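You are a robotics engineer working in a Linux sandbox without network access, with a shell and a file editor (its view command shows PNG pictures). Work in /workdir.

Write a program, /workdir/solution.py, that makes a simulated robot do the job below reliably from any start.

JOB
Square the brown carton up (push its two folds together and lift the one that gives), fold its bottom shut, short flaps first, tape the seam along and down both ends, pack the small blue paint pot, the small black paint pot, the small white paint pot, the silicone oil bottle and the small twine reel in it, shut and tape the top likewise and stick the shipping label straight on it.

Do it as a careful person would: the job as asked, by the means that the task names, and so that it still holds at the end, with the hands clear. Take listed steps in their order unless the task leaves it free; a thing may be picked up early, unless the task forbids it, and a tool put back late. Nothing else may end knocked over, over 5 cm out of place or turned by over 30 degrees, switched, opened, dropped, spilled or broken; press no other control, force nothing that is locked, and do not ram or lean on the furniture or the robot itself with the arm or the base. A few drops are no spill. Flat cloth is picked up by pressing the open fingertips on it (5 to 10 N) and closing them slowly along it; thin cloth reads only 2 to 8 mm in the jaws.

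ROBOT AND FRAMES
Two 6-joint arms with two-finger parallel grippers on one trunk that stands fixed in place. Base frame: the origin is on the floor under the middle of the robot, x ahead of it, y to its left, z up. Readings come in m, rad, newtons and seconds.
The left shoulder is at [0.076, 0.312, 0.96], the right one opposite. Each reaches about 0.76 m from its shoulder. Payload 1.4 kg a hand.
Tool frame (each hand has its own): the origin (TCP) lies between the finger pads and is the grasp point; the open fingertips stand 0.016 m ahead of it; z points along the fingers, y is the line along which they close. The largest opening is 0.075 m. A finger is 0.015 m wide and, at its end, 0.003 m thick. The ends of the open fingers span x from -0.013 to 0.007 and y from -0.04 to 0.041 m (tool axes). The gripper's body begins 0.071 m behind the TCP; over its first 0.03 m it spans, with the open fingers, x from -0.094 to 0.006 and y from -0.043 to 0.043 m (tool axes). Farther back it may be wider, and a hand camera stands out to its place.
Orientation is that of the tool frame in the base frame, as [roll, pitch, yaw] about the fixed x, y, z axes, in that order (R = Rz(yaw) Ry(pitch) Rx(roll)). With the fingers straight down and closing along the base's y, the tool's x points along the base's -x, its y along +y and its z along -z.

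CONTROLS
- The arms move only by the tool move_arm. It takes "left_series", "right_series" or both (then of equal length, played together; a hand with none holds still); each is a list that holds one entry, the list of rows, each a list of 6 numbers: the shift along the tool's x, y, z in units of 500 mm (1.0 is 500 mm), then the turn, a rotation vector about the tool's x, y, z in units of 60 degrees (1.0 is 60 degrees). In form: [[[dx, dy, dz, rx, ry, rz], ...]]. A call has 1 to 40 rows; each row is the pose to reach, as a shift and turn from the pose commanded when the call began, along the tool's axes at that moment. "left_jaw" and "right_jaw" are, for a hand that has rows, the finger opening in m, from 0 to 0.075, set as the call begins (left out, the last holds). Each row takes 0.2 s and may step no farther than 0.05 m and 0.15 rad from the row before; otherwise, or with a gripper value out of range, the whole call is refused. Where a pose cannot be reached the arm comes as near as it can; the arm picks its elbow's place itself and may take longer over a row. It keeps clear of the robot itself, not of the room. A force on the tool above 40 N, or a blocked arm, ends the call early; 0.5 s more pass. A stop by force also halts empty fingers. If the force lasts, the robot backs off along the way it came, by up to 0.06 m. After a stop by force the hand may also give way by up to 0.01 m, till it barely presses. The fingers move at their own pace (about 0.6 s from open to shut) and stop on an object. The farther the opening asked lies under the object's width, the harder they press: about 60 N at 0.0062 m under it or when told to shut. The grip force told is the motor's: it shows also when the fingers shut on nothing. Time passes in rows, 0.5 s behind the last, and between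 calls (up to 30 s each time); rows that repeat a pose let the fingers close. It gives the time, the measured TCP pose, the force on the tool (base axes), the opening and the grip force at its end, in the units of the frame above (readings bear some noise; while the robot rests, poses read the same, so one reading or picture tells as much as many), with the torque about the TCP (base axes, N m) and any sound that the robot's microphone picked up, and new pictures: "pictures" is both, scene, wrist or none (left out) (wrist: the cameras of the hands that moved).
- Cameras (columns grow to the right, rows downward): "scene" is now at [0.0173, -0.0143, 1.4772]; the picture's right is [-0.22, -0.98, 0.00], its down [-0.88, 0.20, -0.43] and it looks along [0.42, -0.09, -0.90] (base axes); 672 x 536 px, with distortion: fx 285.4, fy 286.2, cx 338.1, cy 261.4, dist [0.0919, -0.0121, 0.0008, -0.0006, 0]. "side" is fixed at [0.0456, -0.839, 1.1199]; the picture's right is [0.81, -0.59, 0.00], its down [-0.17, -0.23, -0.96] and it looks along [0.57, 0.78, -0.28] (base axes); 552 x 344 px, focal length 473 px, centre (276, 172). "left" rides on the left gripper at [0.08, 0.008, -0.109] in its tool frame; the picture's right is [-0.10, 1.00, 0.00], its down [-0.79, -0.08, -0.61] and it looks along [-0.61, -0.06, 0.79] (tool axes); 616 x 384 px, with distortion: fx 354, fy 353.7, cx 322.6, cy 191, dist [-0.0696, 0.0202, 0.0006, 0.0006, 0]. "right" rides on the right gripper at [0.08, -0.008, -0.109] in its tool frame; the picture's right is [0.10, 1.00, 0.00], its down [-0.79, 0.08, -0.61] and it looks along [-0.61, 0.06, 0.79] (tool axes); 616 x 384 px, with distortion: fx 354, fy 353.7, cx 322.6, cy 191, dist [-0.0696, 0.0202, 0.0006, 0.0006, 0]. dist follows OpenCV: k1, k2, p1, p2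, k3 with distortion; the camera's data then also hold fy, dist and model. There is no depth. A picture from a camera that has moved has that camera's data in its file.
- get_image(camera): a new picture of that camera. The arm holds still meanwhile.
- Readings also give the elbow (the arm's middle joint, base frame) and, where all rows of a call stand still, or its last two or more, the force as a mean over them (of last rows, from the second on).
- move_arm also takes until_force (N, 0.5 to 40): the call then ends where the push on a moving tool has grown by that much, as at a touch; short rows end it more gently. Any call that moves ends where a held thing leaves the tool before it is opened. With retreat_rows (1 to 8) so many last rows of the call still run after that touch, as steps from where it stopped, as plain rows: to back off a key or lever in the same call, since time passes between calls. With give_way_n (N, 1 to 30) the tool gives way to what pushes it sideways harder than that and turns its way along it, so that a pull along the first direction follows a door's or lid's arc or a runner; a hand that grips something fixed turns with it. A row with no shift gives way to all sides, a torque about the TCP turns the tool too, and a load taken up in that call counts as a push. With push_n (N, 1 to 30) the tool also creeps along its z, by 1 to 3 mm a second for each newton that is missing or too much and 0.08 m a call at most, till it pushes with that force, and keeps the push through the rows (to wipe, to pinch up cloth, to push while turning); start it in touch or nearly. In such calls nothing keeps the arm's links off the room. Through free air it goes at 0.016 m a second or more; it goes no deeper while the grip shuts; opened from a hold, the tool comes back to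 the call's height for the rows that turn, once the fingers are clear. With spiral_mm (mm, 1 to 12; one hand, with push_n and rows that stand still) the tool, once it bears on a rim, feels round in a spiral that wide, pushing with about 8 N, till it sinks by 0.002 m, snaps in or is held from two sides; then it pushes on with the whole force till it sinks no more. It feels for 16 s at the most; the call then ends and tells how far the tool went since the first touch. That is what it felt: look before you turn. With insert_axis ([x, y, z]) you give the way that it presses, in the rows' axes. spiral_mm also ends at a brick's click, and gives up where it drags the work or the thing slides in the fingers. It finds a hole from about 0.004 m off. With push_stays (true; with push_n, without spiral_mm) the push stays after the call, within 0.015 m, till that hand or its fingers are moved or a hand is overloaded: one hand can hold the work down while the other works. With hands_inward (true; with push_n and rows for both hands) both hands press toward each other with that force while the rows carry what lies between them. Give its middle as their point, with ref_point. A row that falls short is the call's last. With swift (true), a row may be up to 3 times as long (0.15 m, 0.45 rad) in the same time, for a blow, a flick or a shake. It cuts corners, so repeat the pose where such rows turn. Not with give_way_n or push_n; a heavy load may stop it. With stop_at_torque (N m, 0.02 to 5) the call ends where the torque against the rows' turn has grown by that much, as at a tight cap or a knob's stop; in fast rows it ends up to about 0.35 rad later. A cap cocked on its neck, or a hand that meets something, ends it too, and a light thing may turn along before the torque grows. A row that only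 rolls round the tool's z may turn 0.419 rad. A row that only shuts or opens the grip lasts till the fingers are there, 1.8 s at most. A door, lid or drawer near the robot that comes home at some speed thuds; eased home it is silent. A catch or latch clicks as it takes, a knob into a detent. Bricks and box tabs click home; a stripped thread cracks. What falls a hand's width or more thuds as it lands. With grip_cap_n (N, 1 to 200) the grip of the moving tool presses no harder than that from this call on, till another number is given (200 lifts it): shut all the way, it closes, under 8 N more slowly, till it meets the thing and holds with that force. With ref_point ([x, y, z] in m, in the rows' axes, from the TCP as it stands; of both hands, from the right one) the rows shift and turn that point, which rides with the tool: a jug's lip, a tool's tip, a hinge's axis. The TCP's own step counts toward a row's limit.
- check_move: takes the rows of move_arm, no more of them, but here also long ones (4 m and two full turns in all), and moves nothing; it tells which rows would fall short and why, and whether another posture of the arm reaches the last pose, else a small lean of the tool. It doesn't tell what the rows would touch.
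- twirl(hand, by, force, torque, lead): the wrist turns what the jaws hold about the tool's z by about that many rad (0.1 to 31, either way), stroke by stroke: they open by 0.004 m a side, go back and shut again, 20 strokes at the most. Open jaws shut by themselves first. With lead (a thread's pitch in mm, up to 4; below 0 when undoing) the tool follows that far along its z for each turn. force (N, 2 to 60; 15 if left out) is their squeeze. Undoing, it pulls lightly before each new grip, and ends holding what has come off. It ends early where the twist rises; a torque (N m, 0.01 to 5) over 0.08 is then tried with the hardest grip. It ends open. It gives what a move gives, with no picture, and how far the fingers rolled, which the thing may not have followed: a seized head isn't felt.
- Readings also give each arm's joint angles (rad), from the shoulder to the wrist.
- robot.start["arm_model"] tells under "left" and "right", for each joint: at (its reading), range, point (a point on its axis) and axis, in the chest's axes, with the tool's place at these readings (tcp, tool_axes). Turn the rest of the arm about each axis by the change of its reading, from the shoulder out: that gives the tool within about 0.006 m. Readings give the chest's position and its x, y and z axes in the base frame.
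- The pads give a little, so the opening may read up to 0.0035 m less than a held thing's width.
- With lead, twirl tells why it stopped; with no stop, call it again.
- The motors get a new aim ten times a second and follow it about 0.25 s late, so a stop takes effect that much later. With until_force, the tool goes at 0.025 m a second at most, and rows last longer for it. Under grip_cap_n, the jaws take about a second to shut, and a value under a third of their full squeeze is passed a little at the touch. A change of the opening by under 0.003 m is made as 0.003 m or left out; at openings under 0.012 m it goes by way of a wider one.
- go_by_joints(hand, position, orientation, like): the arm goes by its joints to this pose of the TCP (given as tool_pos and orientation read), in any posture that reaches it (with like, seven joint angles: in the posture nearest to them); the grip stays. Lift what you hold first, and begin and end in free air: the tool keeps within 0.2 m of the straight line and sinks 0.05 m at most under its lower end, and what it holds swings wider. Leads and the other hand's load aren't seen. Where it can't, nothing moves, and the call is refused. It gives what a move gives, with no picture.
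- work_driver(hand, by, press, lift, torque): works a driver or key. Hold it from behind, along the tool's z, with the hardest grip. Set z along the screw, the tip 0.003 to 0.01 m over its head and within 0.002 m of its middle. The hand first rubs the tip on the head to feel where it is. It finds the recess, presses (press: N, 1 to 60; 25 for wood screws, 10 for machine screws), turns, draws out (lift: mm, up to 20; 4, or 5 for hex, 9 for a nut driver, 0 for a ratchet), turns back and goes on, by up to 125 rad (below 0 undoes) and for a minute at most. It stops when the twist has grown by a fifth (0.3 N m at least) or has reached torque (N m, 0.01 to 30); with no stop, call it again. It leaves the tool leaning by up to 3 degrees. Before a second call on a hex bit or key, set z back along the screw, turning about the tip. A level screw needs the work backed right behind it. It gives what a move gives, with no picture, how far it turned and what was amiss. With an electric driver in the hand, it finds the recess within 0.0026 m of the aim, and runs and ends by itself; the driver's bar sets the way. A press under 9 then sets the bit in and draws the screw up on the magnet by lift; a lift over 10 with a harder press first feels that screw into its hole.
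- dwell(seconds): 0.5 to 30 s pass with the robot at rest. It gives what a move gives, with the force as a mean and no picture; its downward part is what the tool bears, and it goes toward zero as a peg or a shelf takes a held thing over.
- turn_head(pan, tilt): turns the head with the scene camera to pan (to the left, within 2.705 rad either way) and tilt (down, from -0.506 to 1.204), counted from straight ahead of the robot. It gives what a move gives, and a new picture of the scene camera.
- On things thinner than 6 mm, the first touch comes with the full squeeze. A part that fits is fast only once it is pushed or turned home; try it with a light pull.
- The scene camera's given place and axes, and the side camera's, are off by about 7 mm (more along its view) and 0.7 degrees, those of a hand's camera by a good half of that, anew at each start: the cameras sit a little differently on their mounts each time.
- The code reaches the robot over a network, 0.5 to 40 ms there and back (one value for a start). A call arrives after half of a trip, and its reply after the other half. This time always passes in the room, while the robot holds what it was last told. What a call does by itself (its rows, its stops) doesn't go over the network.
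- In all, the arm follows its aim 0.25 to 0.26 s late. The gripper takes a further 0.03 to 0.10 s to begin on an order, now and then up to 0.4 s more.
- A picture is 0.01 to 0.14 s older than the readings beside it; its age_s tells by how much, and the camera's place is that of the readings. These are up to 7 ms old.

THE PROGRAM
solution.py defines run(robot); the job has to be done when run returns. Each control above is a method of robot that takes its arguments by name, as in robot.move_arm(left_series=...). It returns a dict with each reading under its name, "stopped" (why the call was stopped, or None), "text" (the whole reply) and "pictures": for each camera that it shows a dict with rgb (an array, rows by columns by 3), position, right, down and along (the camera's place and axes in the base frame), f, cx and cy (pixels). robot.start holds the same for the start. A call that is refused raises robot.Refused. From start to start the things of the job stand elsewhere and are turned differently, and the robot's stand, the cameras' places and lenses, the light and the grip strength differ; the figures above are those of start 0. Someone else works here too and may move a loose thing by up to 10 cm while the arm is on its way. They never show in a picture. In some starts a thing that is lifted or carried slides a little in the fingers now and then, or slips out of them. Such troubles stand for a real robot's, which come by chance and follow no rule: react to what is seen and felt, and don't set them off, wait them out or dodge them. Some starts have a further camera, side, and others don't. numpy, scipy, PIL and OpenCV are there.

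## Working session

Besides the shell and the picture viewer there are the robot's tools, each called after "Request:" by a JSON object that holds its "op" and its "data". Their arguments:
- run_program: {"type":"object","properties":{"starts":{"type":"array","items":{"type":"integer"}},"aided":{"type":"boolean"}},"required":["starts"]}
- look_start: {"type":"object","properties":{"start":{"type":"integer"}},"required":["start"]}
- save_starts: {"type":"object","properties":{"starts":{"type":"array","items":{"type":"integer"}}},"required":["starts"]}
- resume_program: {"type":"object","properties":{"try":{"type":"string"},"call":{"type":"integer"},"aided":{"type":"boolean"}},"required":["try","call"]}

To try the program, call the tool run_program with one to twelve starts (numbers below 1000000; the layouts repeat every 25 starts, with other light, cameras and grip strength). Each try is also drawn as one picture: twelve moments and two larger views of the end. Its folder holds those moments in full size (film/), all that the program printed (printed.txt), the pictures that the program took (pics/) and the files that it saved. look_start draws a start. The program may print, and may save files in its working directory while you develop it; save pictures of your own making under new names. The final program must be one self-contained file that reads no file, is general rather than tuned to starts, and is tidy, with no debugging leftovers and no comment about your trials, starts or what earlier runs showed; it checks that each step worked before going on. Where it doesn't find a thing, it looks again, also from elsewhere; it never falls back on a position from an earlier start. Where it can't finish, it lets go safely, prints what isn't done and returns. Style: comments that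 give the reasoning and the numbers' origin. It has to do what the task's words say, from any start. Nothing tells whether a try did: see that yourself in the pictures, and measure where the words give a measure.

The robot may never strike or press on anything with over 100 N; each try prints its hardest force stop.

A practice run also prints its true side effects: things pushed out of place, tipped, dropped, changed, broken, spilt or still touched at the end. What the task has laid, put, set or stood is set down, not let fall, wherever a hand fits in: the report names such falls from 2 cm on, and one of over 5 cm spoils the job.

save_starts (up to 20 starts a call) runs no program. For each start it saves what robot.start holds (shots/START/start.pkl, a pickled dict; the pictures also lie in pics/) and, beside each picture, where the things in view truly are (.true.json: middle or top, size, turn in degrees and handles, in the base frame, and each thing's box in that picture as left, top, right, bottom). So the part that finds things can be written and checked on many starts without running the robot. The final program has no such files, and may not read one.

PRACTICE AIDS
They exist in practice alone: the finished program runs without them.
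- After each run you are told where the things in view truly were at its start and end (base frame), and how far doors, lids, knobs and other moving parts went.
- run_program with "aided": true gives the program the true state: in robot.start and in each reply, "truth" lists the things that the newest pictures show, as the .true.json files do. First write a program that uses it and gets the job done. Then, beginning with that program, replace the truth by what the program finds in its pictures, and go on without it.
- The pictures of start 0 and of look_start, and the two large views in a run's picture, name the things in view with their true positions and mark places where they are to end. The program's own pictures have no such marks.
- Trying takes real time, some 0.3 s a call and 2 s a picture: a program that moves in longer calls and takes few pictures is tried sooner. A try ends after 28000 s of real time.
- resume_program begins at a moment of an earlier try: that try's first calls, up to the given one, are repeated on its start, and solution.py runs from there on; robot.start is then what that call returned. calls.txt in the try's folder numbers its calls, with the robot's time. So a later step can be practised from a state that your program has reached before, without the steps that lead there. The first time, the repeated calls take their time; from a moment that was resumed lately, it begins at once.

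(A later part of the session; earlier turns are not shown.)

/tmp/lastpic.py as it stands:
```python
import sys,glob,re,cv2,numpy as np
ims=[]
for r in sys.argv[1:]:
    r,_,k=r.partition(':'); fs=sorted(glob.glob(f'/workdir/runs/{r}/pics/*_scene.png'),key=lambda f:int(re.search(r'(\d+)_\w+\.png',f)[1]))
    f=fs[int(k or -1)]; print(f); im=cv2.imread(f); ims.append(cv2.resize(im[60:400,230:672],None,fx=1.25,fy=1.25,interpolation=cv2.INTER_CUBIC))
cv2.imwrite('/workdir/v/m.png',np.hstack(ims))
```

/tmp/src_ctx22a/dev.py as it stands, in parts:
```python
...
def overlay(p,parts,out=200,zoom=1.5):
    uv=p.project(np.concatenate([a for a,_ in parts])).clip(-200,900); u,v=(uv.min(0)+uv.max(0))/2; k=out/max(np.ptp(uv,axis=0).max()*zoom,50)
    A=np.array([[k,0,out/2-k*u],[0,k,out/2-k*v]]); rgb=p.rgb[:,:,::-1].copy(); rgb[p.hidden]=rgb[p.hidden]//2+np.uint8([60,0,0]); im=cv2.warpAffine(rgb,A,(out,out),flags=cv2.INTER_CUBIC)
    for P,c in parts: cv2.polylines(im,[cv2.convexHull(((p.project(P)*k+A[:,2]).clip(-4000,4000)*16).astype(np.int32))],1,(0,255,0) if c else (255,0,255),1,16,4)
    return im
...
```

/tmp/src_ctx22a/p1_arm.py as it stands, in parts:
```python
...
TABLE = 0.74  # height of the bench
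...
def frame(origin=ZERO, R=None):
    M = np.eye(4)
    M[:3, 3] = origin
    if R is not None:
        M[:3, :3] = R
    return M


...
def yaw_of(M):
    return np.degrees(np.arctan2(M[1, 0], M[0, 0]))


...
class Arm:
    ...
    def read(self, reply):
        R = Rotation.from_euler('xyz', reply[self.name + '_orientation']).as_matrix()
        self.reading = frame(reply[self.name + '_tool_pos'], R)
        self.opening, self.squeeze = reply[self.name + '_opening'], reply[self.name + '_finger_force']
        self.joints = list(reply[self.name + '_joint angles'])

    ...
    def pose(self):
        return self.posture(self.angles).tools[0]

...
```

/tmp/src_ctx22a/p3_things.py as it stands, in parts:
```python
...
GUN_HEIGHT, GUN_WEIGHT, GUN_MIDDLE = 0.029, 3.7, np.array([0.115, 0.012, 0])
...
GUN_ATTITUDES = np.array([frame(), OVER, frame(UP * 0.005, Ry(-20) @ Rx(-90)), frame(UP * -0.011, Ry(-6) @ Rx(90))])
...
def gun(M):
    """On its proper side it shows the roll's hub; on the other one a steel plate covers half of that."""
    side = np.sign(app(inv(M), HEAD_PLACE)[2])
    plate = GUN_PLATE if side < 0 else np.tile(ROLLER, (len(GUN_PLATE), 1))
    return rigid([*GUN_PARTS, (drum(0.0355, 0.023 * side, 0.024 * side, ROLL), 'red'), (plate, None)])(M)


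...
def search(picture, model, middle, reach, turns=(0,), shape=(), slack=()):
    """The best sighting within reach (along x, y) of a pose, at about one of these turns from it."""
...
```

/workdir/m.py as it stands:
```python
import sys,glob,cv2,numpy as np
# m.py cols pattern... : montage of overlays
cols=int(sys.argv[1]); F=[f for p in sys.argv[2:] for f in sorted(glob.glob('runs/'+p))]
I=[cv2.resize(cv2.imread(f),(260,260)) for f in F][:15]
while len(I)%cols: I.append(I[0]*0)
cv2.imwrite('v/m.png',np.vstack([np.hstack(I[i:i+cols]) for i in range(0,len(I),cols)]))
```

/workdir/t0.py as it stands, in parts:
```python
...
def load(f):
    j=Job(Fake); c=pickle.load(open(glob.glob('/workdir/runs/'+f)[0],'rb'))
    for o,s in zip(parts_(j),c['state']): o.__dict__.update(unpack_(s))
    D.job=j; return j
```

```bash
cd /workdir && python /tmp/lastpic.py 138_start134 138_start148; grep -n "gun" runs/138_start134/*.txt | grep -v out.txt | head; ls runs/138_start134 | grep -v "^o0\|^see\|^ck"
```

```text
/workdir/runs/138_start134/pics/459_scene.png
/workdir/runs/138_start148/pics/1061_scene.png
calls.txt
film
film.png
out.txt
pics
printed.txt
solution.py
```

```bash
cd /workdir && python - <<'E'
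from PIL import Image
a=[Image.open(f) for f in ('runs/138_start134/pics/406_scene.png','runs/138_start148/pics/997_scene.png')]
w,h=a[0].size
m=Image.new('RGB',(1600,800))
for i,x in enumerate(a): m.paste(x.crop((w-400,0,w,400)).resize((800,800),Image.BICUBIC),(800*i,0))
m.save('v/m.png')
E
```

```text
(no output)
```

View /workdir/v/m.png

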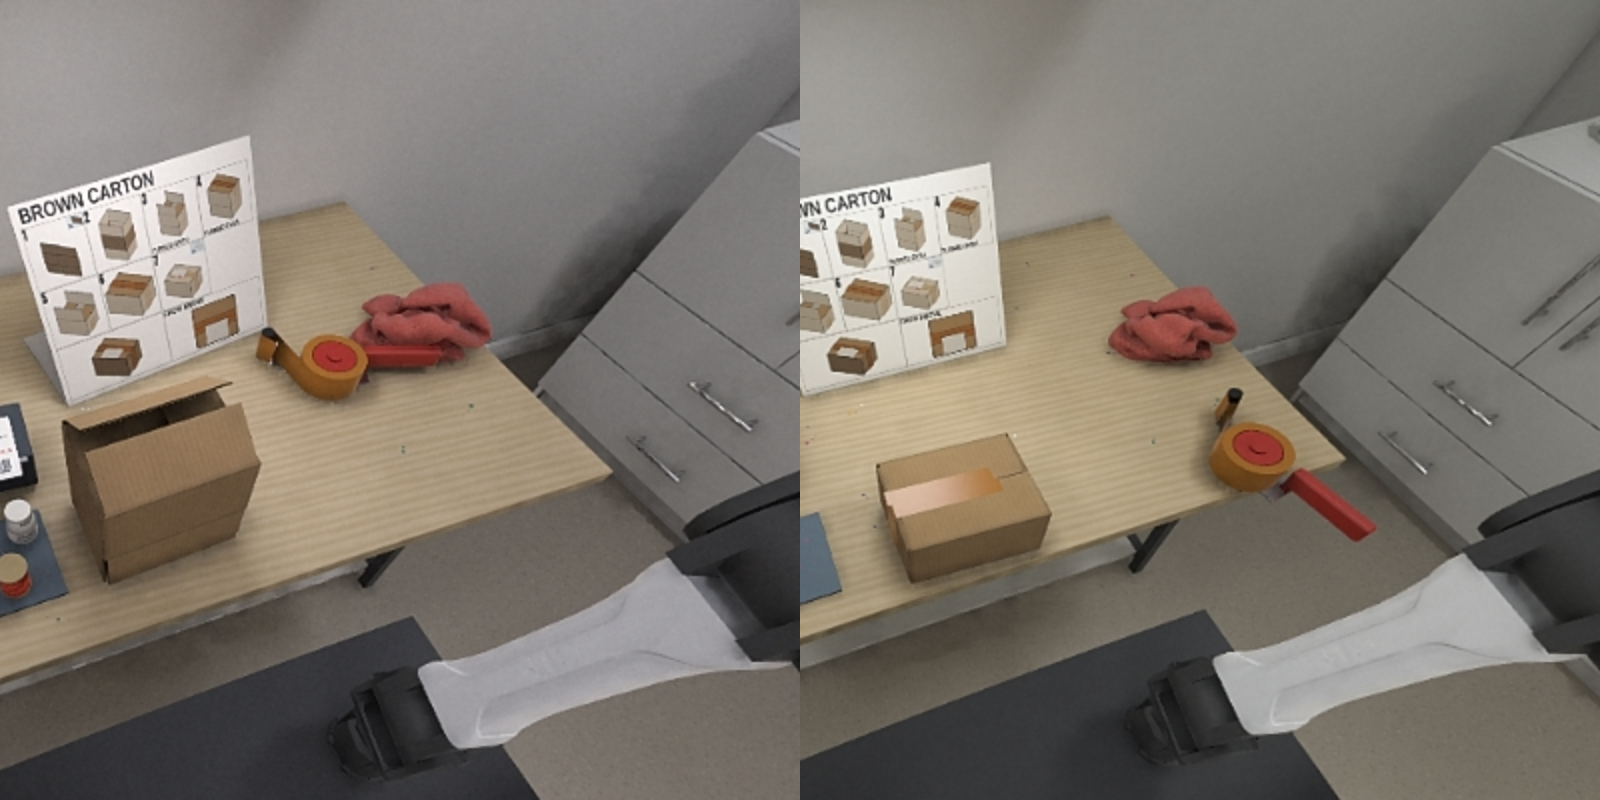

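```bash
cd /workdir && sed -n '/^class Sighting/,/^class Eye/p' src/p3_things.py; sed -n '/^def gun(/,/^def /p' src/p3_things.py; grep -n "GUN_ATTITUDES =" -B3 -A6 src/*.py; cat /tmp/g1.py; sed -n '/^def fit/,$p' src/p2_picture.py; sed -n '/def best_shift/,/^    def [a-z]/p' src/p2_picture.py
```

```text
class Sighting:
    """Where a thing was seen, its further measures, and how far to trust that."""

    def __init__(self, pictures, pose, shape, doubt, share, score):
        self.pictures, self.pose, self.shape = pictures, pose, shape
        self.doubt, self.share, self.score, self.merit = doubt, share, score, score + 0.5 * share

    @property
    def sure(self):
        """Most of the outline is there, the colours fill it, and its place is known to 4 mm."""
        return bool(self.share > 0.55 and self.score > 0.35 and self.doubt[:2].max() < 0.004)

    @property
    def clear(self):
        """No second look is needed. A model with free measures can be bent to fit a wrong place."""
        return self.sure and (self.share > 0.75 or not len(self.shape))


def measure(pictures, model, guess, shape=(), slack=()):
    """Fits model(pose, *shape) near a guess: the pose shifts and turns on the bench."""
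    def placed(x):
        return frame(guess[:3, 3] + [x[0], x[1], 0], Rz(x[2]) @ guess[:3, :3])

    def parts(x):
        return model(placed(x), *(shape + x[3:]))

    x, doubt, share = fit(pictures, parts, [0.01, 0.01, 8, *slack], (0.016, 0.01, 0.006, 0.004))
    score = max(picture.best_shift(parts(x), ZERO[None])[1] for picture in pictures)
    return Sighting(pictures, placed(x), shape + x[3:], doubt, share, score)


def search(picture, model, middle, reach, turns=(0,), shape=(), slack=()):
    """The best sighting within reach (along x, y) of a pose, at about one of these turns from it."""
    # A thing looks much the same within 8 cm, so one drawing serves a tile of twice that.
    tiles = [np.linspace(-r, r, 2 * int(np.ceil(r / 0.08)) + 1) for r in reach]
    shifts = np.array(list(itertools.product(*[np.arange(0, 2 * (t[1] - t[0]), 0.003) - (t[1] - t[0])
                                               for t in tiles], [0])))
    found = []
    for x, y, by in itertools.product(tiles[0][1::2], tiles[1][1::2], turns):
        seed = frame(middle[:3, 3] + [x, y, 0], Rz(by) @ middle[:3, :3])
        shift, score = picture.best_shift(model(seed, *shape), shifts)
        found.append((score, moved(seed, shift)))
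    found.sort(key=lambda pair: -pair[0])
    return max((measure([picture], model, pose, shape, slack) for _, pose in found[:3]), key=lambda seen: seen.merit)


def bench_edge(picture):
    """The x at which the bench begins; its edge runs along y."""
    xs, ys = np.arange(0.14, 0.5, 0.003), np.arange(-0.72, 0.3, 0.01)
    pixels = picture.project(cuboid(xs, ys, [TABLE]))
    seen = (picture.at(picture.hidden, pixels) == 0).reshape(len(xs), -1)
    wood = picture.at(picture.layer('bench'), pixels).reshape(len(xs), -1)
    rise = (wood[4:] - wood[:-4]) * seen[4:] * seen[:-4]
    return xs[2 + np.convolve(rise.sum(1), np.ones(3), 'same').argmax()]


def ground(picture, x, y):
    """A level frame on the mat or the bench at x, y, and the share of a disc there that shows it."""
    pixels = picture.project(np.r_[RING[::2] * 0.015, RING * 0.03] + [x, y, TABLE + MAT / 2])
    seen = picture.at(picture.hidden, pixels) == 0
    mat, bench = ((picture.at(picture.layer(colour), pixels) * seen).mean() for colour in ('mat', 'bench'))
    return frame([x, y, TABLE + MAT * (mat > bench)]), max(mat, bench)


# Pan and tilt from which the head sees the whole bench, and two others to look again from.
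HEAD, OTHER_HEADS = (-0.35, 1.0), ((0.15, 0.95), (-0.8, 1.0))
BALL = np.r_[RING, RING[:, [2, 0, 1]], RING[:, [1, 2, 0]]]


class Eye:
def gun(M):
    """On its proper side it shows the roll's hub; on the other one a steel plate covers half of that."""
    side = np.sign(app(inv(M), HEAD_PLACE)[2])
    plate = GUN_PLATE if side < 0 else np.tile(ROLLER, (len(GUN_PLATE), 1))
    return rigid([*GUN_PARTS, (drum(0.0355, 0.023 * side, 0.024 * side, ROLL), 'red'), (plate, None)])(M)


# The label lies on its feeder. Their frame is in the label's middle, x away from its free end.
LABEL_HEIGHT, LABEL = 0.075, cuboid((-0.057, 0.057), (-0.038, 0.038), (0, 0.0001))
FEEDER = cuboid((-0.028, 0.084), (-0.06, 0.06), (-LABEL_HEIGHT, -0.001))
label = rigid([(LABEL, 'white')])
feeder = rigid([(FEEDER, 'black'), (LABEL, 'white')])


class Item:
    """A thing to be packed, with its frame under its foot.

    It is taken by its top, with the TCP at the height grip; held is its width there.
    """

    def __init__(self, name, height, width, grip, held, parts):
        self.name, self.height, self.width, self.model = name, height, width, rigid(parts)
        self.grip, self.held = grip, held


def paint_pot(colour):
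src/p3_things.py-73-                  np.full(6, -0.028)]
src/p3_things.py-74-OVER = frame(R=Rx(180))
src/p3_things.py-75-# After a fall it may also lie on its other side, or stand on its handle's end and its roll or its roller.
src/p3_things.py:76:GUN_ATTITUDES = np.array([frame(), OVER, frame(UP * 0.005, Ry(-20) @ Rx(-90)), frame(UP * -0.011, Ry(-6) @ Rx(90))])
src/p3_things.py-77-HEAD_PLACE = np.array([0, 0, 1.48])
src/p3_things.py-78-
src/p3_things.py-79-
src/p3_things.py-80-def gun(M):
src/p3_things.py-81-    """On its proper side it shows the roll's hub; on the other one a steel plate covers half of that."""
src/p3_things.py-82-    side = np.sign(app(inv(M), HEAD_PLACE)[2])
exec(open('t0.py').read())
import json,re,time
from PIL import Image
def pic(j,f):
    c=json.load(open(f[:-4]+'.json')); c['rgb']=np.array(Image.open(f).convert('RGB')); p=Picture(c); p.pose=p.told@twist(j.eye.errors['scene']); p.bench=j.eye.bench['scene']; return p
def last(r): return sorted(glob.glob(f'runs/{r}/pics/*_scene.png'),key=lambda f:int(re.search(r'(\d+)_\w+\.png',f)[1]))
if __name__=='__main__':
  PL=np.array([[0.04,-0.015,-0.028],[0.04,0.03,-0.028],[0.14,0.045,-0.028],[0.235,-0.022,-0.028],[0.23,-0.042,-0.028]])
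  over=rigid([(cuboid((-0.06, 0.07), (-0.011, 0.011), (-0.0135, 0.0135)), 'red'),
             (np.r_[drum(0.012, -0.026, 0.026, ROLLER), drum(0.012, -0.026, 0.026, [0.18, 0, 0])], None),
             (drum(0.053, -0.0245, 0.0245, ROLL), 'tape'), (drum(0.0355, -0.024,-0.023, ROLL), 'red'),(PL,None)])
  ims=[]
  for r,ck,corners in (('123_start35','ck0532.pkl',[(165,143),(235,178),(75,228),(87,352),(113,352),(158,275)]),('123_start45','ck0349.pkl',[(250,117),(328,125),(233,217),(300,300),(340,315),(330,230)])):
    j=load(f'{r}/{ck}'); f=last(r)[-1]; p=pic(j,f); t=time.time()
    s=search(p,over,frame([0.42,-0.66,TABLE+GUN_HEIGHT],Rx(180)),(0.16,0.16),range(0,360,20))
    print(r,s.pose[:3,3].round(3),round(yaw_of(s.pose)),round(s.share,2),round(s.score,2),s.doubt.round(4),round(time.time()-t,1))
    c=json.load(open(f[:-4]+'.json')); P=np.array([0.34,-0.64,0.77] if '35' in r else [0.33,-0.62,0.77])
    d=P-np.array(c['position']); z=d@c['along']; u=c['cx']+c['f']*(d@c['right'])/z; v=c['cy']+c['f']*(d@c['down'])/z; k=300/(c['f']*0.2/z)
    px=(np.array(corners,float)-300)/k+[u,v]; K=np.array([[c['f'],0,c['cx']],[0,c.get('fy',c['f']),c['cy']],[0,0,1]])
    n=cv2.undistortPoints(px[:,None],K,np.array(c['dist'],float))[:,0]; ray=np.c_[n,np.ones(len(n))]@p.pose[:3,:3].T
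    W=p.pose[:3,3]+ray*((TABLE+GUN_HEIGHT+0.026-p.pose[2,3])/ray[:,2:]); print((app(inv(s.pose),W)*1000).round())
    im=cv2.resize(p.rgb[...,::-1].copy(),None,fx=5,fy=5)
    for pts,col in over(s.pose): cv2.polylines(im,[cv2.convexHull(((p.project(pts)+0.5)*5).astype(np.int32))],True,(0,255,0) if col else (255,0,255))
    q=(p.project(app(s.pose,GUN_MIDDLE))*5).astype(int); ims.append(im[q[1]-250:q[1]+250,q[0]-250:q[0]+250])
  cv2.imwrite('v/m.png',np.hstack(ims))
def fit(pictures, model, spread, reaches, cameras=None):
    """Fits model(x), a list of parts, to the pictures, with x held near 0 by its spread.

    With cameras(x) the pictures' poses are fitted too. Returns x, its standard deviations, and
    the share of the visible outline that has an edge within 2 pixels or 2 mm.
    """
    spread = np.asarray(spread, float)
    x = np.zeros(len(spread))

    def poses(x):
        return cameras(x) if cameras else [picture.pose for picture in pictures]

    def errors(x):
        corners = np.concatenate([points for points, _ in model(x)])
        return np.concatenate([((picture.project(weights @ corners, pose) - pixels) * normals).sum(1)
                               for picture, pose, (weights, normals, pixels, _)
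                               in zip(pictures, poses(x), edges)])

    for reach in reaches:
        edges = [picture.edges(model(x), reach) for picture in pictures]
        # Errors beyond a fifth of the reach count less and less.
        tolerance = np.concatenate([np.full(len(found[0]), np.clip(reach * picture.scale(model(x)) / 5, 0.8, 10))
                                    for picture, found in zip(pictures, edges)])
        for _ in range(3):
            error = errors(x)
            slopes = np.array([(errors(x + d) - error) * 1e3 for d in np.diag(spread * 1e-3)]).T
            weighted = slopes.T * 0.25 / tolerance ** 2 / (1 + (error / tolerance) ** 2) ** 2
            doubt = np.linalg.inv(weighted @ slopes + np.eye(len(x)))
            x = x - spread * (doubt @ (weighted @ error + x / spread))
        for picture, pose in zip(pictures, poses(x)):
            picture.pose = pose
    near = max(2, 0.002 * min(picture.scale(model(x)) for picture in pictures))
    in_view = sum(found[3] for found in edges)
    return x, spread * np.sqrt(np.diag(doubt)), (np.abs(errors(x)) < near).sum() / max(in_view, 8)


def bench_tones(pictures, on_card=None):
    """The bench's tones in one camera's pictures.

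    They lie a known step from the carton's, which are read at the points on_card. Without such
    points they are the commonest tones that have that brown beside them.
    """
    places = np.mgrid[0.38:0.7:0.006, -0.7:0.4:0.006].reshape(2, -1).T
    tones = np.concatenate([picture.tones_at(np.c_[places, np.full(len(places), TABLE)]) for picture in pictures])
    if on_card is None:
        bins = np.arange(-0.15, 0.6, 0.005)
        count = cv2.GaussianBlur(np.histogram2d(tones[:, 0], tones[:, 1], [bins, bins])[0], (0, 0), 2.5)
        i, j = (CARD_TINT / 0.005).round().astype(int)
        both = count[:-i, :-j] + np.minimum(count[i:, j:], 2 * count[:-i, :-j])
        tint = bins[list(np.unravel_index(both.argmax(), both.shape))] + 0.0025
    else:
        tint = np.median(np.concatenate([picture.tones_at(on_card) for picture in pictures]), axis=0)[:2] - CARD_TINT
    near = np.linalg.norm(tones[:, :2] - tint, axis=1) < 0.04
    return np.median(tones[near], axis=0) if near.any() else ZERO
    def best_shift(self, parts, shifts):
        """Of these shifts of the parts, the one that covers most of their colours, and its score.

        A rim round the parts counts against them where their colours go on beyond the outline.
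        """
        masks, unknown = self.masks(parts)
        masks = {colour: mask.astype(np.uint8) for colour, mask in masks.items() if mask.any()}
        if not masks:
            return shifts[0], 0.0
        rims = {colour: (cv2.dilate(mask, np.ones((11, 11))) - mask) * ~unknown for colour, mask in masks.items()}
        x, y, width, height = cv2.boundingRect(sum(masks.values()) + sum(rims.values()))
        middle = np.concatenate([points for points, _ in parts]).mean(0)
        places = self.project(middle + shifts) - self.project(middle) + [x + width // 2, y + height // 2]
        scores = np.zeros(len(shifts))
        for colour, mask in masks.items():
            kernel = (mask / mask.sum() - 0.7 * rims[colour] / (rims[colour].sum() + 1))[y:y + height, x:x + width]
            seen = np.where(self.hidden, np.float32(0.25), self.layer(colour))
            scores += self.at(cv2.filter2D(seen, -1, kernel, borderType=cv2.BORDER_CONSTANT), places)
        return shifts[scores.argmax()], scores.max() / len(masks)

    def edges(self, parts, reach):
```

```bash
cd /workdir && python3 m.py 4 '138_start148/o09[67]*' ; ls runs/138_start148/see09[67]* runs/138_start134/see03[78]*; sed -n '/def carry_gun/,/def slide_flat/p' src/p5_job.py
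```

```text
runs/138_start134/see0379_076.pkl
runs/138_start134/see0380_077.pkl
runs/138_start134/see0382_078.pkl
runs/138_start134/see0384_079.pkl
runs/138_start148/see0968_190.pkl
runs/138_start148/see0969_191.pkl
runs/138_start148/see0971_192.pkl
runs/138_start148/see0973_193.pkl
    def carry_gun(self, place):
        """One move toward a place; where the wrist cannot turn the gun that far, it is laid down part turned."""
        roll = max((0, 180, 90, -90), key=lambda roll: self.gun[2, :3] @ Rx(roll)[:, 2])
        # A gun that stands is set down leaning by 45 degrees, well past its balance, to settle on its proper side.
        over, down = frame(R=Rx(roll)), {0: frame(), 180: OVER, 90: frame(UP * 0.045, Rx(-45)),
                                         -90: frame(UP * 0.02, Rx(45))}[roll]
        goals = [place] + [self.gun_home @ frame(ROLL, Rz(by)) @ frame(-ROLL) for by in range(-120, 121, 30)]

        def taking(grip, lean):
            # A lean across the fingers gains reach; as they shut, the handle rocks into line with them.
            return over @ frame(UP * abs(lean) / 7000, Rx(lean)) @ grip

        def poses(grip, lean, goal):
            return [moved(pose, UP * z) for pose in (self.gun @ taking(grip, lean), goal @ down @ over @ grip)
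                    for z in (0, 0.07)]

        grip, lean, goal = self.right.choose(
            itertools.product(PLAIN_GRIPS + TURNED_GRIPS, (0, 12, -12, 24, -24, 35, -35), goals),
            lambda way: poses(*way), self.clutter('gun', 'handle'),
            cost=lambda way: abs(way[1]) / 100 + apart(way[2], place) + np.linalg.norm(turn_between(way[2], place)) / 10)[0]
        print('   carry', roll, lean, np.round(grip[0, [0, 2]], 2), goal[:2, 3], round(yaw_of(goal)), np.round(self.right.chosen, 2))  #dev
        self.take_gun(taking(grip, lean))
        self.hold_gun(over @ grip)
        self.put_gun(goal @ down)

    def turn_gun_over(self):
        """Hang the gun by its handle's end, so loosely that it swivels, and lay it down the other way.

        Returns False if the hand cannot do that where the gun lies.
        """
        arm, start, end = self.right, self.gun @ OVER, -0.038

        def way_up(side, tilt, back, by):
            # It is 0.284 m from there to the nose, which drags over the bench.
            hanging = moved(start @ frame([0.15, 0, 0], Rz(by)) @ handle_grip(side, 40, 0, 0.26),
                            Rz(arm.heading(start[:3, 3])) @ [-back, 0, 0])
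            return [start @ handle_grip(side, tilt, end), start @ handle_grip(side, tilt, end, 0.1), hanging]

        def way_down(side, place, tilt):
            return [place @ handle_grip(side, lean, end + ahead, up)
                    for lean, ahead, up in ((40, 0.1, 0.25), (40, 0.02, 0.11), (tilt, 0, 0.04), (tilt, 0, 0))]

        up, merit = arm.choose(itertools.product((-1, 1), (0, 12, 24, -12, -24), (0, 0.05, 0.1), range(-40, 41, 20)),
                               lambda way: way_up(*way), cost=lambda way: abs(way[1]) / 1000 + way[2] / 2 + abs(way[3]) / 1000)
        print('   up', up, round(merit, 2), np.round(arm.chosen, 2))  #dev
        if merit < -0.25:
            return False
        places = [self.gun_home @ frame(ROLL, Rz(by)) @ frame(-ROLL) for by in range(-30, 91, 15)]
        down = arm.choose(itertools.product([-up[0]], places, (12, 24)), lambda way: way_down(*way), self.clutter('gun', 'handle'),
                          cost=lambda way: apart(way[1], self.gun_home) / 2)[0]
        print('   down', down[1][:2, 3], round(yaw_of(down[1])), down[2], np.round(arm.chosen, 2))  #dev
        if not hasattr(arm.rig.robot, 'move_arm'): return way_up(*up), way_down(*down)  #dev
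        self.take_gun(inv(self.gun) @ way_up(*up)[0], force=LOOSE)
        arm.load = Load(weight=GUN_WEIGHT)
        arm.go(way_up(*up)[-1], step=0.015)
        trace_gun('hanging')  #dev
        # Held fast, it swings through with the hand, till its nose points down at the other side.
        arm.grip(0, FULL_GRIP)
        arm.travel(way_down(*down)[0], self.clutter())
        trace_gun('swung')  #dev
        self.feel_gun()
        arm.go(way_down(*down)[1], step=0.015)
        trace_gun('touched')  #dev
        arm.grip(0, LOOSE)
        arm.load, self.grip, self.gun = Load(), None, down[1]
        arm.lead(way_down(*down)[2:], step=0.012)
        trace_gun('down')  #dev
        arm.grip(0.06)
        arm.go(moved(arm.pose, UP * 0.09))
        return True

    def move_gun(self, place):
        for moves in itertools.count():
            self.park()
            self.locate_gun()
            if apart(self.gun, place) < 0.025 and np.linalg.norm(turn_between(self.gun, place)) < np.radians(8):
                return
            if moves == 5:
                raise Trouble('the gun does not get to its place')
            if self.gun[2, 2] > -0.5:
                self.carry_gun(place)
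            elif not self.turn_gun_over():
                self.carry_gun(self.gun_home)

    def put_gun_back(self):
        self.move_gun(self.gun_home)

    def slide_flat(self):
```

```bash
cd /workdir && cat > /tmp/a.py <<'E'
exec(open('t0.py').read())
import time
def getpic(f):
    d,what,M,shape,t=pickle.load(open(f,'rb')); p=object.__new__(Picture); p.__dict__.update(d); return p,t
ims=[]
for f in ('runs/138_start148/see0968_190.pkl','runs/138_start148/see0971_192.pkl','runs/138_start134/see0379_076.pkl'):
    p,t=getpic(f); print(f,t.get('red tape gun'))
    middle=frame([0.4,-0.56,TABLE+GUN_HEIGHT])
    for A in GUN_ATTITUDES:
        s=search(p,gun,middle@A,(0.24,0.4),range(0,360,20)); print(s.pose[:3,3].round(3),round(yaw_of(s.pose)),round(s.share,2),round(s.score,2),(s.doubt*[1000,1000,1]).round(1)); ims.append(overlay(p,gun(s.pose),380))
cv2.imwrite('v/m.png',np.vstack([np.hstack(ims[i:i+4]) for i in range(0,len(ims),4)]))
E
python /tmp/a.py; sed -n '/def edges/,/^def /p' src/p2_picture.py; sed -n 55,73p src/p3_things.py
```

```text
runs/138_start148/see0968_190.pkl {'name': 'red tape gun', 'centre': [0.353, -0.734, 0.769], 'size': [0.307, 0.125, 0.058], 'yaw': 11.0, 'tilt': 0, 'foot_top_z': [0.74, 0.798], 'handles': [[0.264, -0.768, 0.769]]}
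[ 0.28  -0.788  0.769] 18 0.73 0.76 [3.4 5.9 2.9]
[ 0.276 -0.782  0.769] 38 0.68 0.7 [2.  3.4 1.7]
[ 0.275 -0.766  0.774] 165 0.65 0.39 [2.8 1.2 2. ]
[ 0.277 -0.783  0.758] 21 0.61 0.51 [1.5 1.3 1.1]
runs/138_start148/see0971_192.pkl {'name': 'red tape gun', 'centre': [0.353, -0.734, 0.769], 'size': [0.307, 0.125, 0.058], 'yaw': 11.0, 'tilt': 0, 'foot_top_z': [0.74, 0.798], 'handles': [[0.264, -0.768, 0.769]]}
[ 0.315 -0.826  0.769] 41 0.99 0.61 [6.2 4.8 3.4]
[ 0.392 -0.854  0.769] 100 1.0 0.73 [8.  1.2 3.4]
[ 0.418 -0.81   0.774] -101 0.21 0.17 [ 6.  10.   6.9]
[ 0.407 -0.803  0.758] -121 0.38 0.26 [4.7 5.2 6.5]
runs/138_start134/see0379_076.pkl None
[ 0.638 -0.753  0.769] 80 0.71 0.75 [7.6 1.  3.3]
[ 0.625 -0.752  0.769] 98 0.56 0.67 [4.7 2.  2.1]
[ 0.641 -0.631  0.774] 143 0.29 0.49 [2.6 2.4 1.4]
[ 0.634 -0.719  0.758] 99 0.41 0.47 [3.5 2.5 1.8]
    def edges(self, parts, reach):
        """Pairs points on the parts' outlines with the colour edges within reach (m) of them.

        Returns the points as weights on the parts' corners, the outline's normals, the edges'
        pixels, and how many points were in view.
        """
        corners = np.concatenate([points for points, _ in parts])
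        pixels, (masks, unknown) = self.project(corners), self.masks(parts)
        hidden = self.hidden | unknown
        reach = int(np.clip(reach * self.scale(parts), 3, 50))
        width = max(2, reach // 4)
        offsets = np.arange(-reach - width, reach + width + 1)
        found, in_view, first = [(np.zeros((0, len(corners))), np.zeros((0, 2)), np.zeros((0, 2)))], 0, 0
        drawn = {colour: cv2.GaussianBlur(mask.astype(np.float32), (0, 0), 1) for colour, mask in masks.items()}
        for points, colour in parts:
            hull = cv2.convexHull(pixels[first:first + len(points)].astype(np.float32), returnPoints=False)
            begin, end = first + hull[:, 0], first + np.roll(hull[:, 0], -1)
            first += len(points)
            if colour is None:
                continue
            # One point to about 6 mm of outline.
            counts = np.ceil(np.linalg.norm(corners[end] - corners[begin], axis=1) / 0.006).astype(int)
            along = np.concatenate([(np.arange(n) + 0.5) / n for n in counts])[:, None]
            begin, end = np.repeat(begin, counts), np.repeat(end, counts)
            weights = np.eye(len(corners))[begin] * (1 - along) + np.eye(len(corners))[end] * along
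            spots, normals = self.project(weights @ corners), (pixels[end] - pixels[begin])[:, ::-1] * [1, -1]
            normals /= np.linalg.norm(normals, axis=1, keepdims=True) + 1e-9
            inside, on, outside = (self.at(drawn[colour], spots + k * normals) for k in (-2, 0, 2))
            free = (inside - outside > 0.6) & (on < 0.85) & (self.at(hidden, spots + 3 * normals) == 0)
            free &= self.at(hidden, spots - 2 * normals) == 0
            if not free.any():
                continue
            weights, spots, normals = weights[free], spots[free], normals[free]
            in_view += len(spots)
            lines = spots[:, None] + normals[:, None] * offsets[:, None]
            step = np.array([[1.0] * width + [0.0] + [-1.0] * width]) / width
            drop = cv2.filter2D(self.at(self.layer(colour), lines), -1, step)
            drop *= cv2.filter2D(self.at(self.hidden, lines), -1, np.ones_like(step)) < 0.5
            # Of two edges the nearer one is preferred; a parabola gives the place between pixels.
            drop = (drop * (1 - 0.3 * (offsets / reach) ** 2))[:, width:-width]
            peak = drop.argmax(1).clip(1, 2 * reach - 1)
            before, top, after = (drop[np.arange(len(peak)), peak + k] for k in (-1, 0, 1))
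            good = (top > 0.4) & (np.minimum(before, after) > 0) & (np.maximum(before, after) <= top)
            shift = peak - reach + 0.5 * (before - after) / np.minimum(before - 2 * top + after, -1e-6)
            found.append((weights[good], normals[good], (spots + normals * shift[:, None])[good]))
        return [np.concatenate(column) for column in zip(*found)] + [in_view]


def fit(pictures, model, spread, reaches, cameras=None):

def card(plates):
    return [(plate.corners(), 'card') for plate in plates]


def flat_carton(M):
    return card(lying_plates(M, 2))


# The tape gun lies on its side. Its frame is in the middle of the handle, x toward the head.
GUN_HEIGHT, GUN_WEIGHT, GUN_MIDDLE = 0.029, 3.7, np.array([0.115, 0.012, 0])
ROLL, ROLLER, ROLLER_RADIUS = np.array([0.13, 0.027, 0]), np.array([0.234, -0.032, 0]), 0.012
GUN_BALLS = np.array([(-0.04, 0, 0, 0.025), (0, 0, 0, 0.025), (0.04, 0, 0, 0.025), (*ROLL, 0.058),
                      (0.17, 0, 0, 0.035), (0.225, -0.025, 0, 0.032)])
GUN_PARTS = [(cuboid((-0.06, 0.07), (-0.011, 0.011), (-0.0135, 0.0135)), 'red'),
             (np.r_[drum(0.012, -0.026, 0.026, ROLLER), drum(0.012, -0.026, 0.026, [0.18, 0, 0])], None),
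             (drum(0.053, -0.0245, 0.0245, ROLL), 'tape')]
GUN_PLATE = np.c_[[0.057, 0.057, 0.156, 0.235, 0.226, 0.155], [-0.015, 0.04, 0.041, -0.025, -0.04, -0.025],
                  np.full(6, -0.028)]
```

View /workdir/v/m.png

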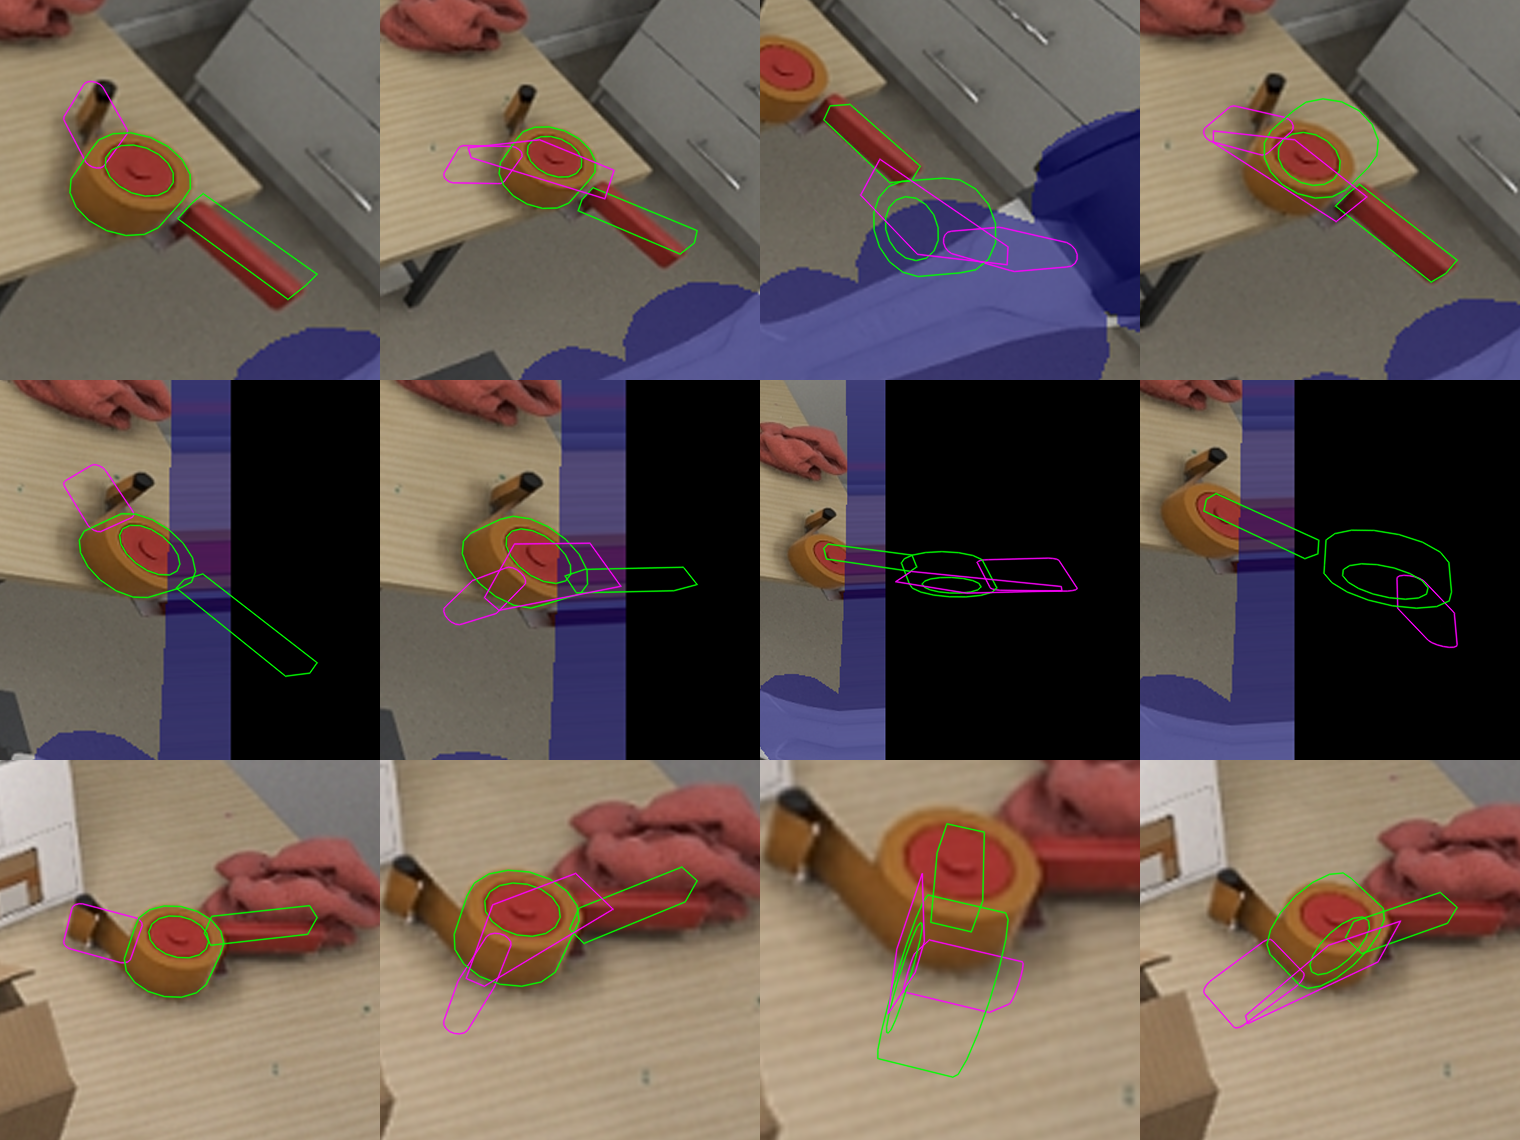

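```bash
cd /workdir && sed -n 1,62p src/p4_bench.py; sed -n '/^class Roller/,/^class Job/p' src/p5_job.py; sed -n '/^def find_route/,/^class Arm/p' src/p1_arm.py; grep -n "'red'" -A4 src/p2_picture.py | head -30
```

```text
from p3_things import *  #dev

# ---------------------------------------------------------------------------------------------
# The job: what is known of the bench, and the tape gun's handling
# ---------------------------------------------------------------------------------------------

PARKED = {'left': frame([0.2, 0.58, 1.0], aim(50, 10)), 'right': frame([0.0, -0.66, 0.98], aim(-100, 10))}
# Before anything is found: all that lies on the bench is under 0.1 m high, but for a card that
# stands at its back.
LYING_THINGS = block(on_table(0.6, 0), 0.8, 1.8, 0.09)
BACK, BACK_HEIGHT = 0.68, 0.29


def handle_grip(side, tilt, along=0.025, up=-0.002):
    """A tool pose in the gun's frame. The fingers lean toward the nose; with side 1 the camera is on that side."""
    return frame([along, 0, up], axes(Ry(-tilt) @ -UP, [side, 0, 0]))


# The plain grips reach the gun as it is found, with more tilt the farther off that is. The working
# grip is turned half round, so that the wrist can hold the gun nose down at the carton; it needs the
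# gun to lie turned outward. A gun that has fallen may need one of the other turned grips.
PLAIN_GRIPS = [handle_grip(-1, tilt) for tilt in (0, 12, 24, 36)]
TURNED_GRIPS = [handle_grip(1, tilt) for tilt in (0, 12, -12, -24)]
WORKING_GRIP = handle_grip(1, 15, 0.048, -0.005)
HANDLE = 0.014, 0.036  # the opening on it: 22 mm across, 35 mm from corner to corner
FULL_GRIP, LOOSE = 200, 10

STARTED, SPRUNG = 22, 50  # a flap that has been bent to 45 or 90 degrees springs back to these
FOLDED = 33  # from this angle on, a fingertip takes a long flap down without sliding the carton
BOTTOM_UP, UPRIGHT = 0.177, 0.101  # height of the upper creases, on open flaps and on the bottom
# Edges of the fingers from tip to root: the four of the shut pair, and the back of one open finger.
SHUT_EDGES = np.array([[(tip, side * 0.003, 0.016), (root, side * 0.018, -0.04)]
                       for tip, root in ((-0.012, -0.058), (0.006, 0.006)) for side in (-1, 1)])
OPEN_EDGE = np.array([[(-0.003, -0.0405, 0.016), (-0.003, -0.0595, -0.04)]])


class Standing:
    """The standing carton: its frame on the bench, its upper creases' height, its flaps' angles."""

    def __init__(self, pose, rim, square):
        self.pose, self.rim, self.square, self.flaps = pose, rim, square, OPEN.copy()

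    def plates(self, pose, square, *flaps):
        return carton_plates(pose @ frame(UP * (self.rim - WALL / 2)), square, flaps,
                             OPEN if self.rim == BOTTOM_UP else SHUT)

    def model(self, pose, *shape):
        return card(self.plates(pose, *shape))

    def box(self):
        above = FLAP * np.cos(np.radians(min(self.flaps.min(), 85)))
        skew = HALF_WIDTH * abs(np.cos(np.radians(self.square)))
        out = CARD / 2 - FLAP * np.sin(np.radians(min(self.flaps.min(), 0)))
        return block(self.pose, 2 * (HALF_WIDTH + out), 2 * (HALF_LENGTH + skew + out), self.rim + above)

    def in_view(self):
        """The flaps whose angles a picture can tell: the long ones hide the short ones once they lean."""
        return (NEAR, FAR) if self.flaps[[NEAR, FAR]].max() > 15 else (NEAR, FAR, LEFT, RIGHT)

    def outline(self, picture, side=None, angle=None):
        """The pixels that the carton covers, or would cover with one flap at another angle."""
        flaps = np.where(np.arange(4) == side, angle, self.flaps)
class Roller:
    """Guides the gun's roller in the plane of the seam: y along it, z up from the upper creases.

    Tape sticks only under 3 N or more, and 8 N on a wall slide the held carton. The force readings are too
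    rough for that, so the joints' springs are set for the force, with their friction allowed for.
    """
    TOP = CARD + ROLLER_RADIUS

    def __init__(self, arm, carton, grip, aside):
        self.arm, self.carton, self.grip, self.aside, self.part = arm, carton, grip, aside, app(inv(grip), ROLLER)
        self.last, self.friction, self.steering = arm.angles, np.zeros(6), np.zeros(3)

    def pose(self, y, z):
        """The tool's pose with the gun nose down and its roller at y, z. It leans as the wrist needs."""
        R = self.carton.pose[:3, :3] @ Rx(-np.interp(y, [-0.11, -0.05, 0.04], [0, 2, 15])) @ axes([-1, 0, 0], -UP)
        return touching(self.carton.point(self.aside, y, z), R, ROLLER) @ self.grip

    @property
    def place(self):
        return app(inv(self.carton.pose), app(self.arm.pose, self.part)) - [self.aside, 0, self.carton.rim]

    def move(self, y, z, push=ZERO):
        """One step toward y, z: with this push along it, and steered by the last miss across it."""
        arm, pose, normal = self.arm, self.pose(y, z), push / max(np.linalg.norm(push), 1e-9)
        angles = arm.solve(pose)[0]
        self.friction += (abs(angles - self.last) / 0.008).clip(0, 1) * (np.sign(angles - self.last) * FRICTION
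                                                                         - self.friction)
        self.last = angles
        self.steering -= 0.4 * normal * (normal @ self.steering)
        force = self.carton.pose[:3, :3] @ (push + self.steering)
        before = arm.rig.heard.count('rip')  #dev
        arm.rig.play({arm: [arm.target(pose, force, self.part, self.friction / SERVO)]}, 0.008)
        miss = self.place - [0, y, z]
        print(f'({normal[1] + normal[2]:.0f}', *(self.place * 1000).round().astype(int), end='r' * (arm.rig.heard.count('rip') - before) + ') ') if VERBOSE else 0  #dev
        if np.abs(miss).max() > 0.045:
            raise Trouble('the roller has lost the carton')
        self.steering = (self.steering - 80 * (miss - normal * (normal @ miss))).clip(-3, 3)

    def climb(self, z):
        """Set the tape on the right wall at z and roll up it on to the top. Returns y at the wall."""
        push, self.last = np.array([0, 6.0, 0]), self.arm.angles
        for share in (0.5, 1, 1):
            self.move(self.place[1], z, share * push)
        wall = self.place[1]
        if abs(wall + HALF_LENGTH + ROLLER_RADIUS) > 0.025:
            raise Trouble('the roller does not meet the wall')
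        while self.place[2] < -0.014 and z < 0.01:
            z += 0.01 if z < -0.025 else 0.005
            self.move(wall, z, push)
            wall += (self.place[1] - wall).clip(-0.004, 0.004) / 2
        # Pushed over the edge it would spring ahead by 10 mm for each newton, so it is lifted round.
        for ahead, z in ((0, z), (0, 0.012), (0.004, self.TOP + 0.01), (0.024, self.TOP + 0.012)):
            self.move(wall + ahead, z)
        for _ in range(4):
            # It bears safely once its axle is 13 mm in from the edge.
            if self.place[1] < wall + ROLLER_RADIUS + 0.013:
                self.move(wall + 0.03, self.TOP + 0.012)
        for push in (4, 8):
            self.move(max(self.place[1], wall + 0.032), self.TOP, -push * UP)
        return wall

    def run(self, end):
        start = self.place[1]
        for y in np.linspace(start, end, 2 + int(abs(end - start) / 0.014))[1:]:
            if self.place[2] < 0:
                raise Trouble('the roller has run off the top')
            self.move(y, self.place[2], -8 * UP)


class Job(Workplace):
def find_route(start, goal, above, room, margin):
    """Way points in joint space along which room(angles) keeps the margin, or None.

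    From an end that has less room the way has to draw clear steadily; the postures above the ends
    help with that. Detours come from a random roadmap whose edges are checked when a shortest path
    first uses them.
    """
    ends = np.array([start, goal])
    at_ends = np.minimum(room(ends), margin) - 0.002

    def free(Q):
        return room(Q) >= np.minimum(margin, (at_ends + (0.1 + 4 * margin) * cdist(Q * LEVERS, ends * LEVERS)).min(1))

    def open_between(a, b):
        return free(np.linspace(a, b, 2 + int(np.linalg.norm((a - b) * LEVERS) / 0.012))).all()

    if open_between(start, goal):
        return [goal]
    for spread in (0.08, 0.14, 0.2):
        Q = start + DICE.uniform(-0.2, 1.2, (300, 1)).clip(0, 1) * (goal - start)
        Q += DICE.normal(size=Q.shape) * DICE.uniform(0.2, 1, (300, 1)) * spread / LEVERS.clip(0.3)
        Q = np.r_[above, Q].clip(LOW + 0.08, HIGH - 0.08)
        Q = np.r_[ends, Q[free(Q)][:120]]
        lengths, checked = cdist(Q * LEVERS, Q * LEVERS) ** 1.3, set()
        for _ in range(400):
            cost, onward = dijkstra(lengths, indices=1, return_predecessors=True)
            if np.isinf(cost[0]):
                break
            way = [0]
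            while way[-1] != 1:
                way.append(onward[way[-1]])
            for i, j in zip(way, way[1:]):
                if (i, j) not in checked and not open_between(Q[i], Q[j]):
                    lengths[i, j] = lengths[j, i] = 0
                    break
                checked.add((i, j))
            else:
                return list(Q[way[1:]])
    return None


class Arm:
38:    'red': lambda rg, gb, light: ramp(rg, 0.3, 0.65) * ramp(gb, 0.45, 0.2),
39-    'tape': lambda rg, gb, light: band(rg, 0.18, 0.45, 0.12) * ramp(gb, 0.17, 0.4),
40-    'yellow': lambda rg, gb, light: ramp(rg, 0.45, 0.3) * ramp(gb, 0.2, 0.7),
41-    'blue': lambda rg, gb, light: np.maximum(ramp(gb, -0.4, -0.68), ramp(gb - rg, -0.18, -0.28) * ramp(gb, -0.3, -0.4)),
42-    'mat': lambda rg, gb, light: band(rg, -0.36, -0.17, 0.07) * band(gb, -0.45, -0.2, 0.12) * ramp(light, -0.1, -0.4),
```

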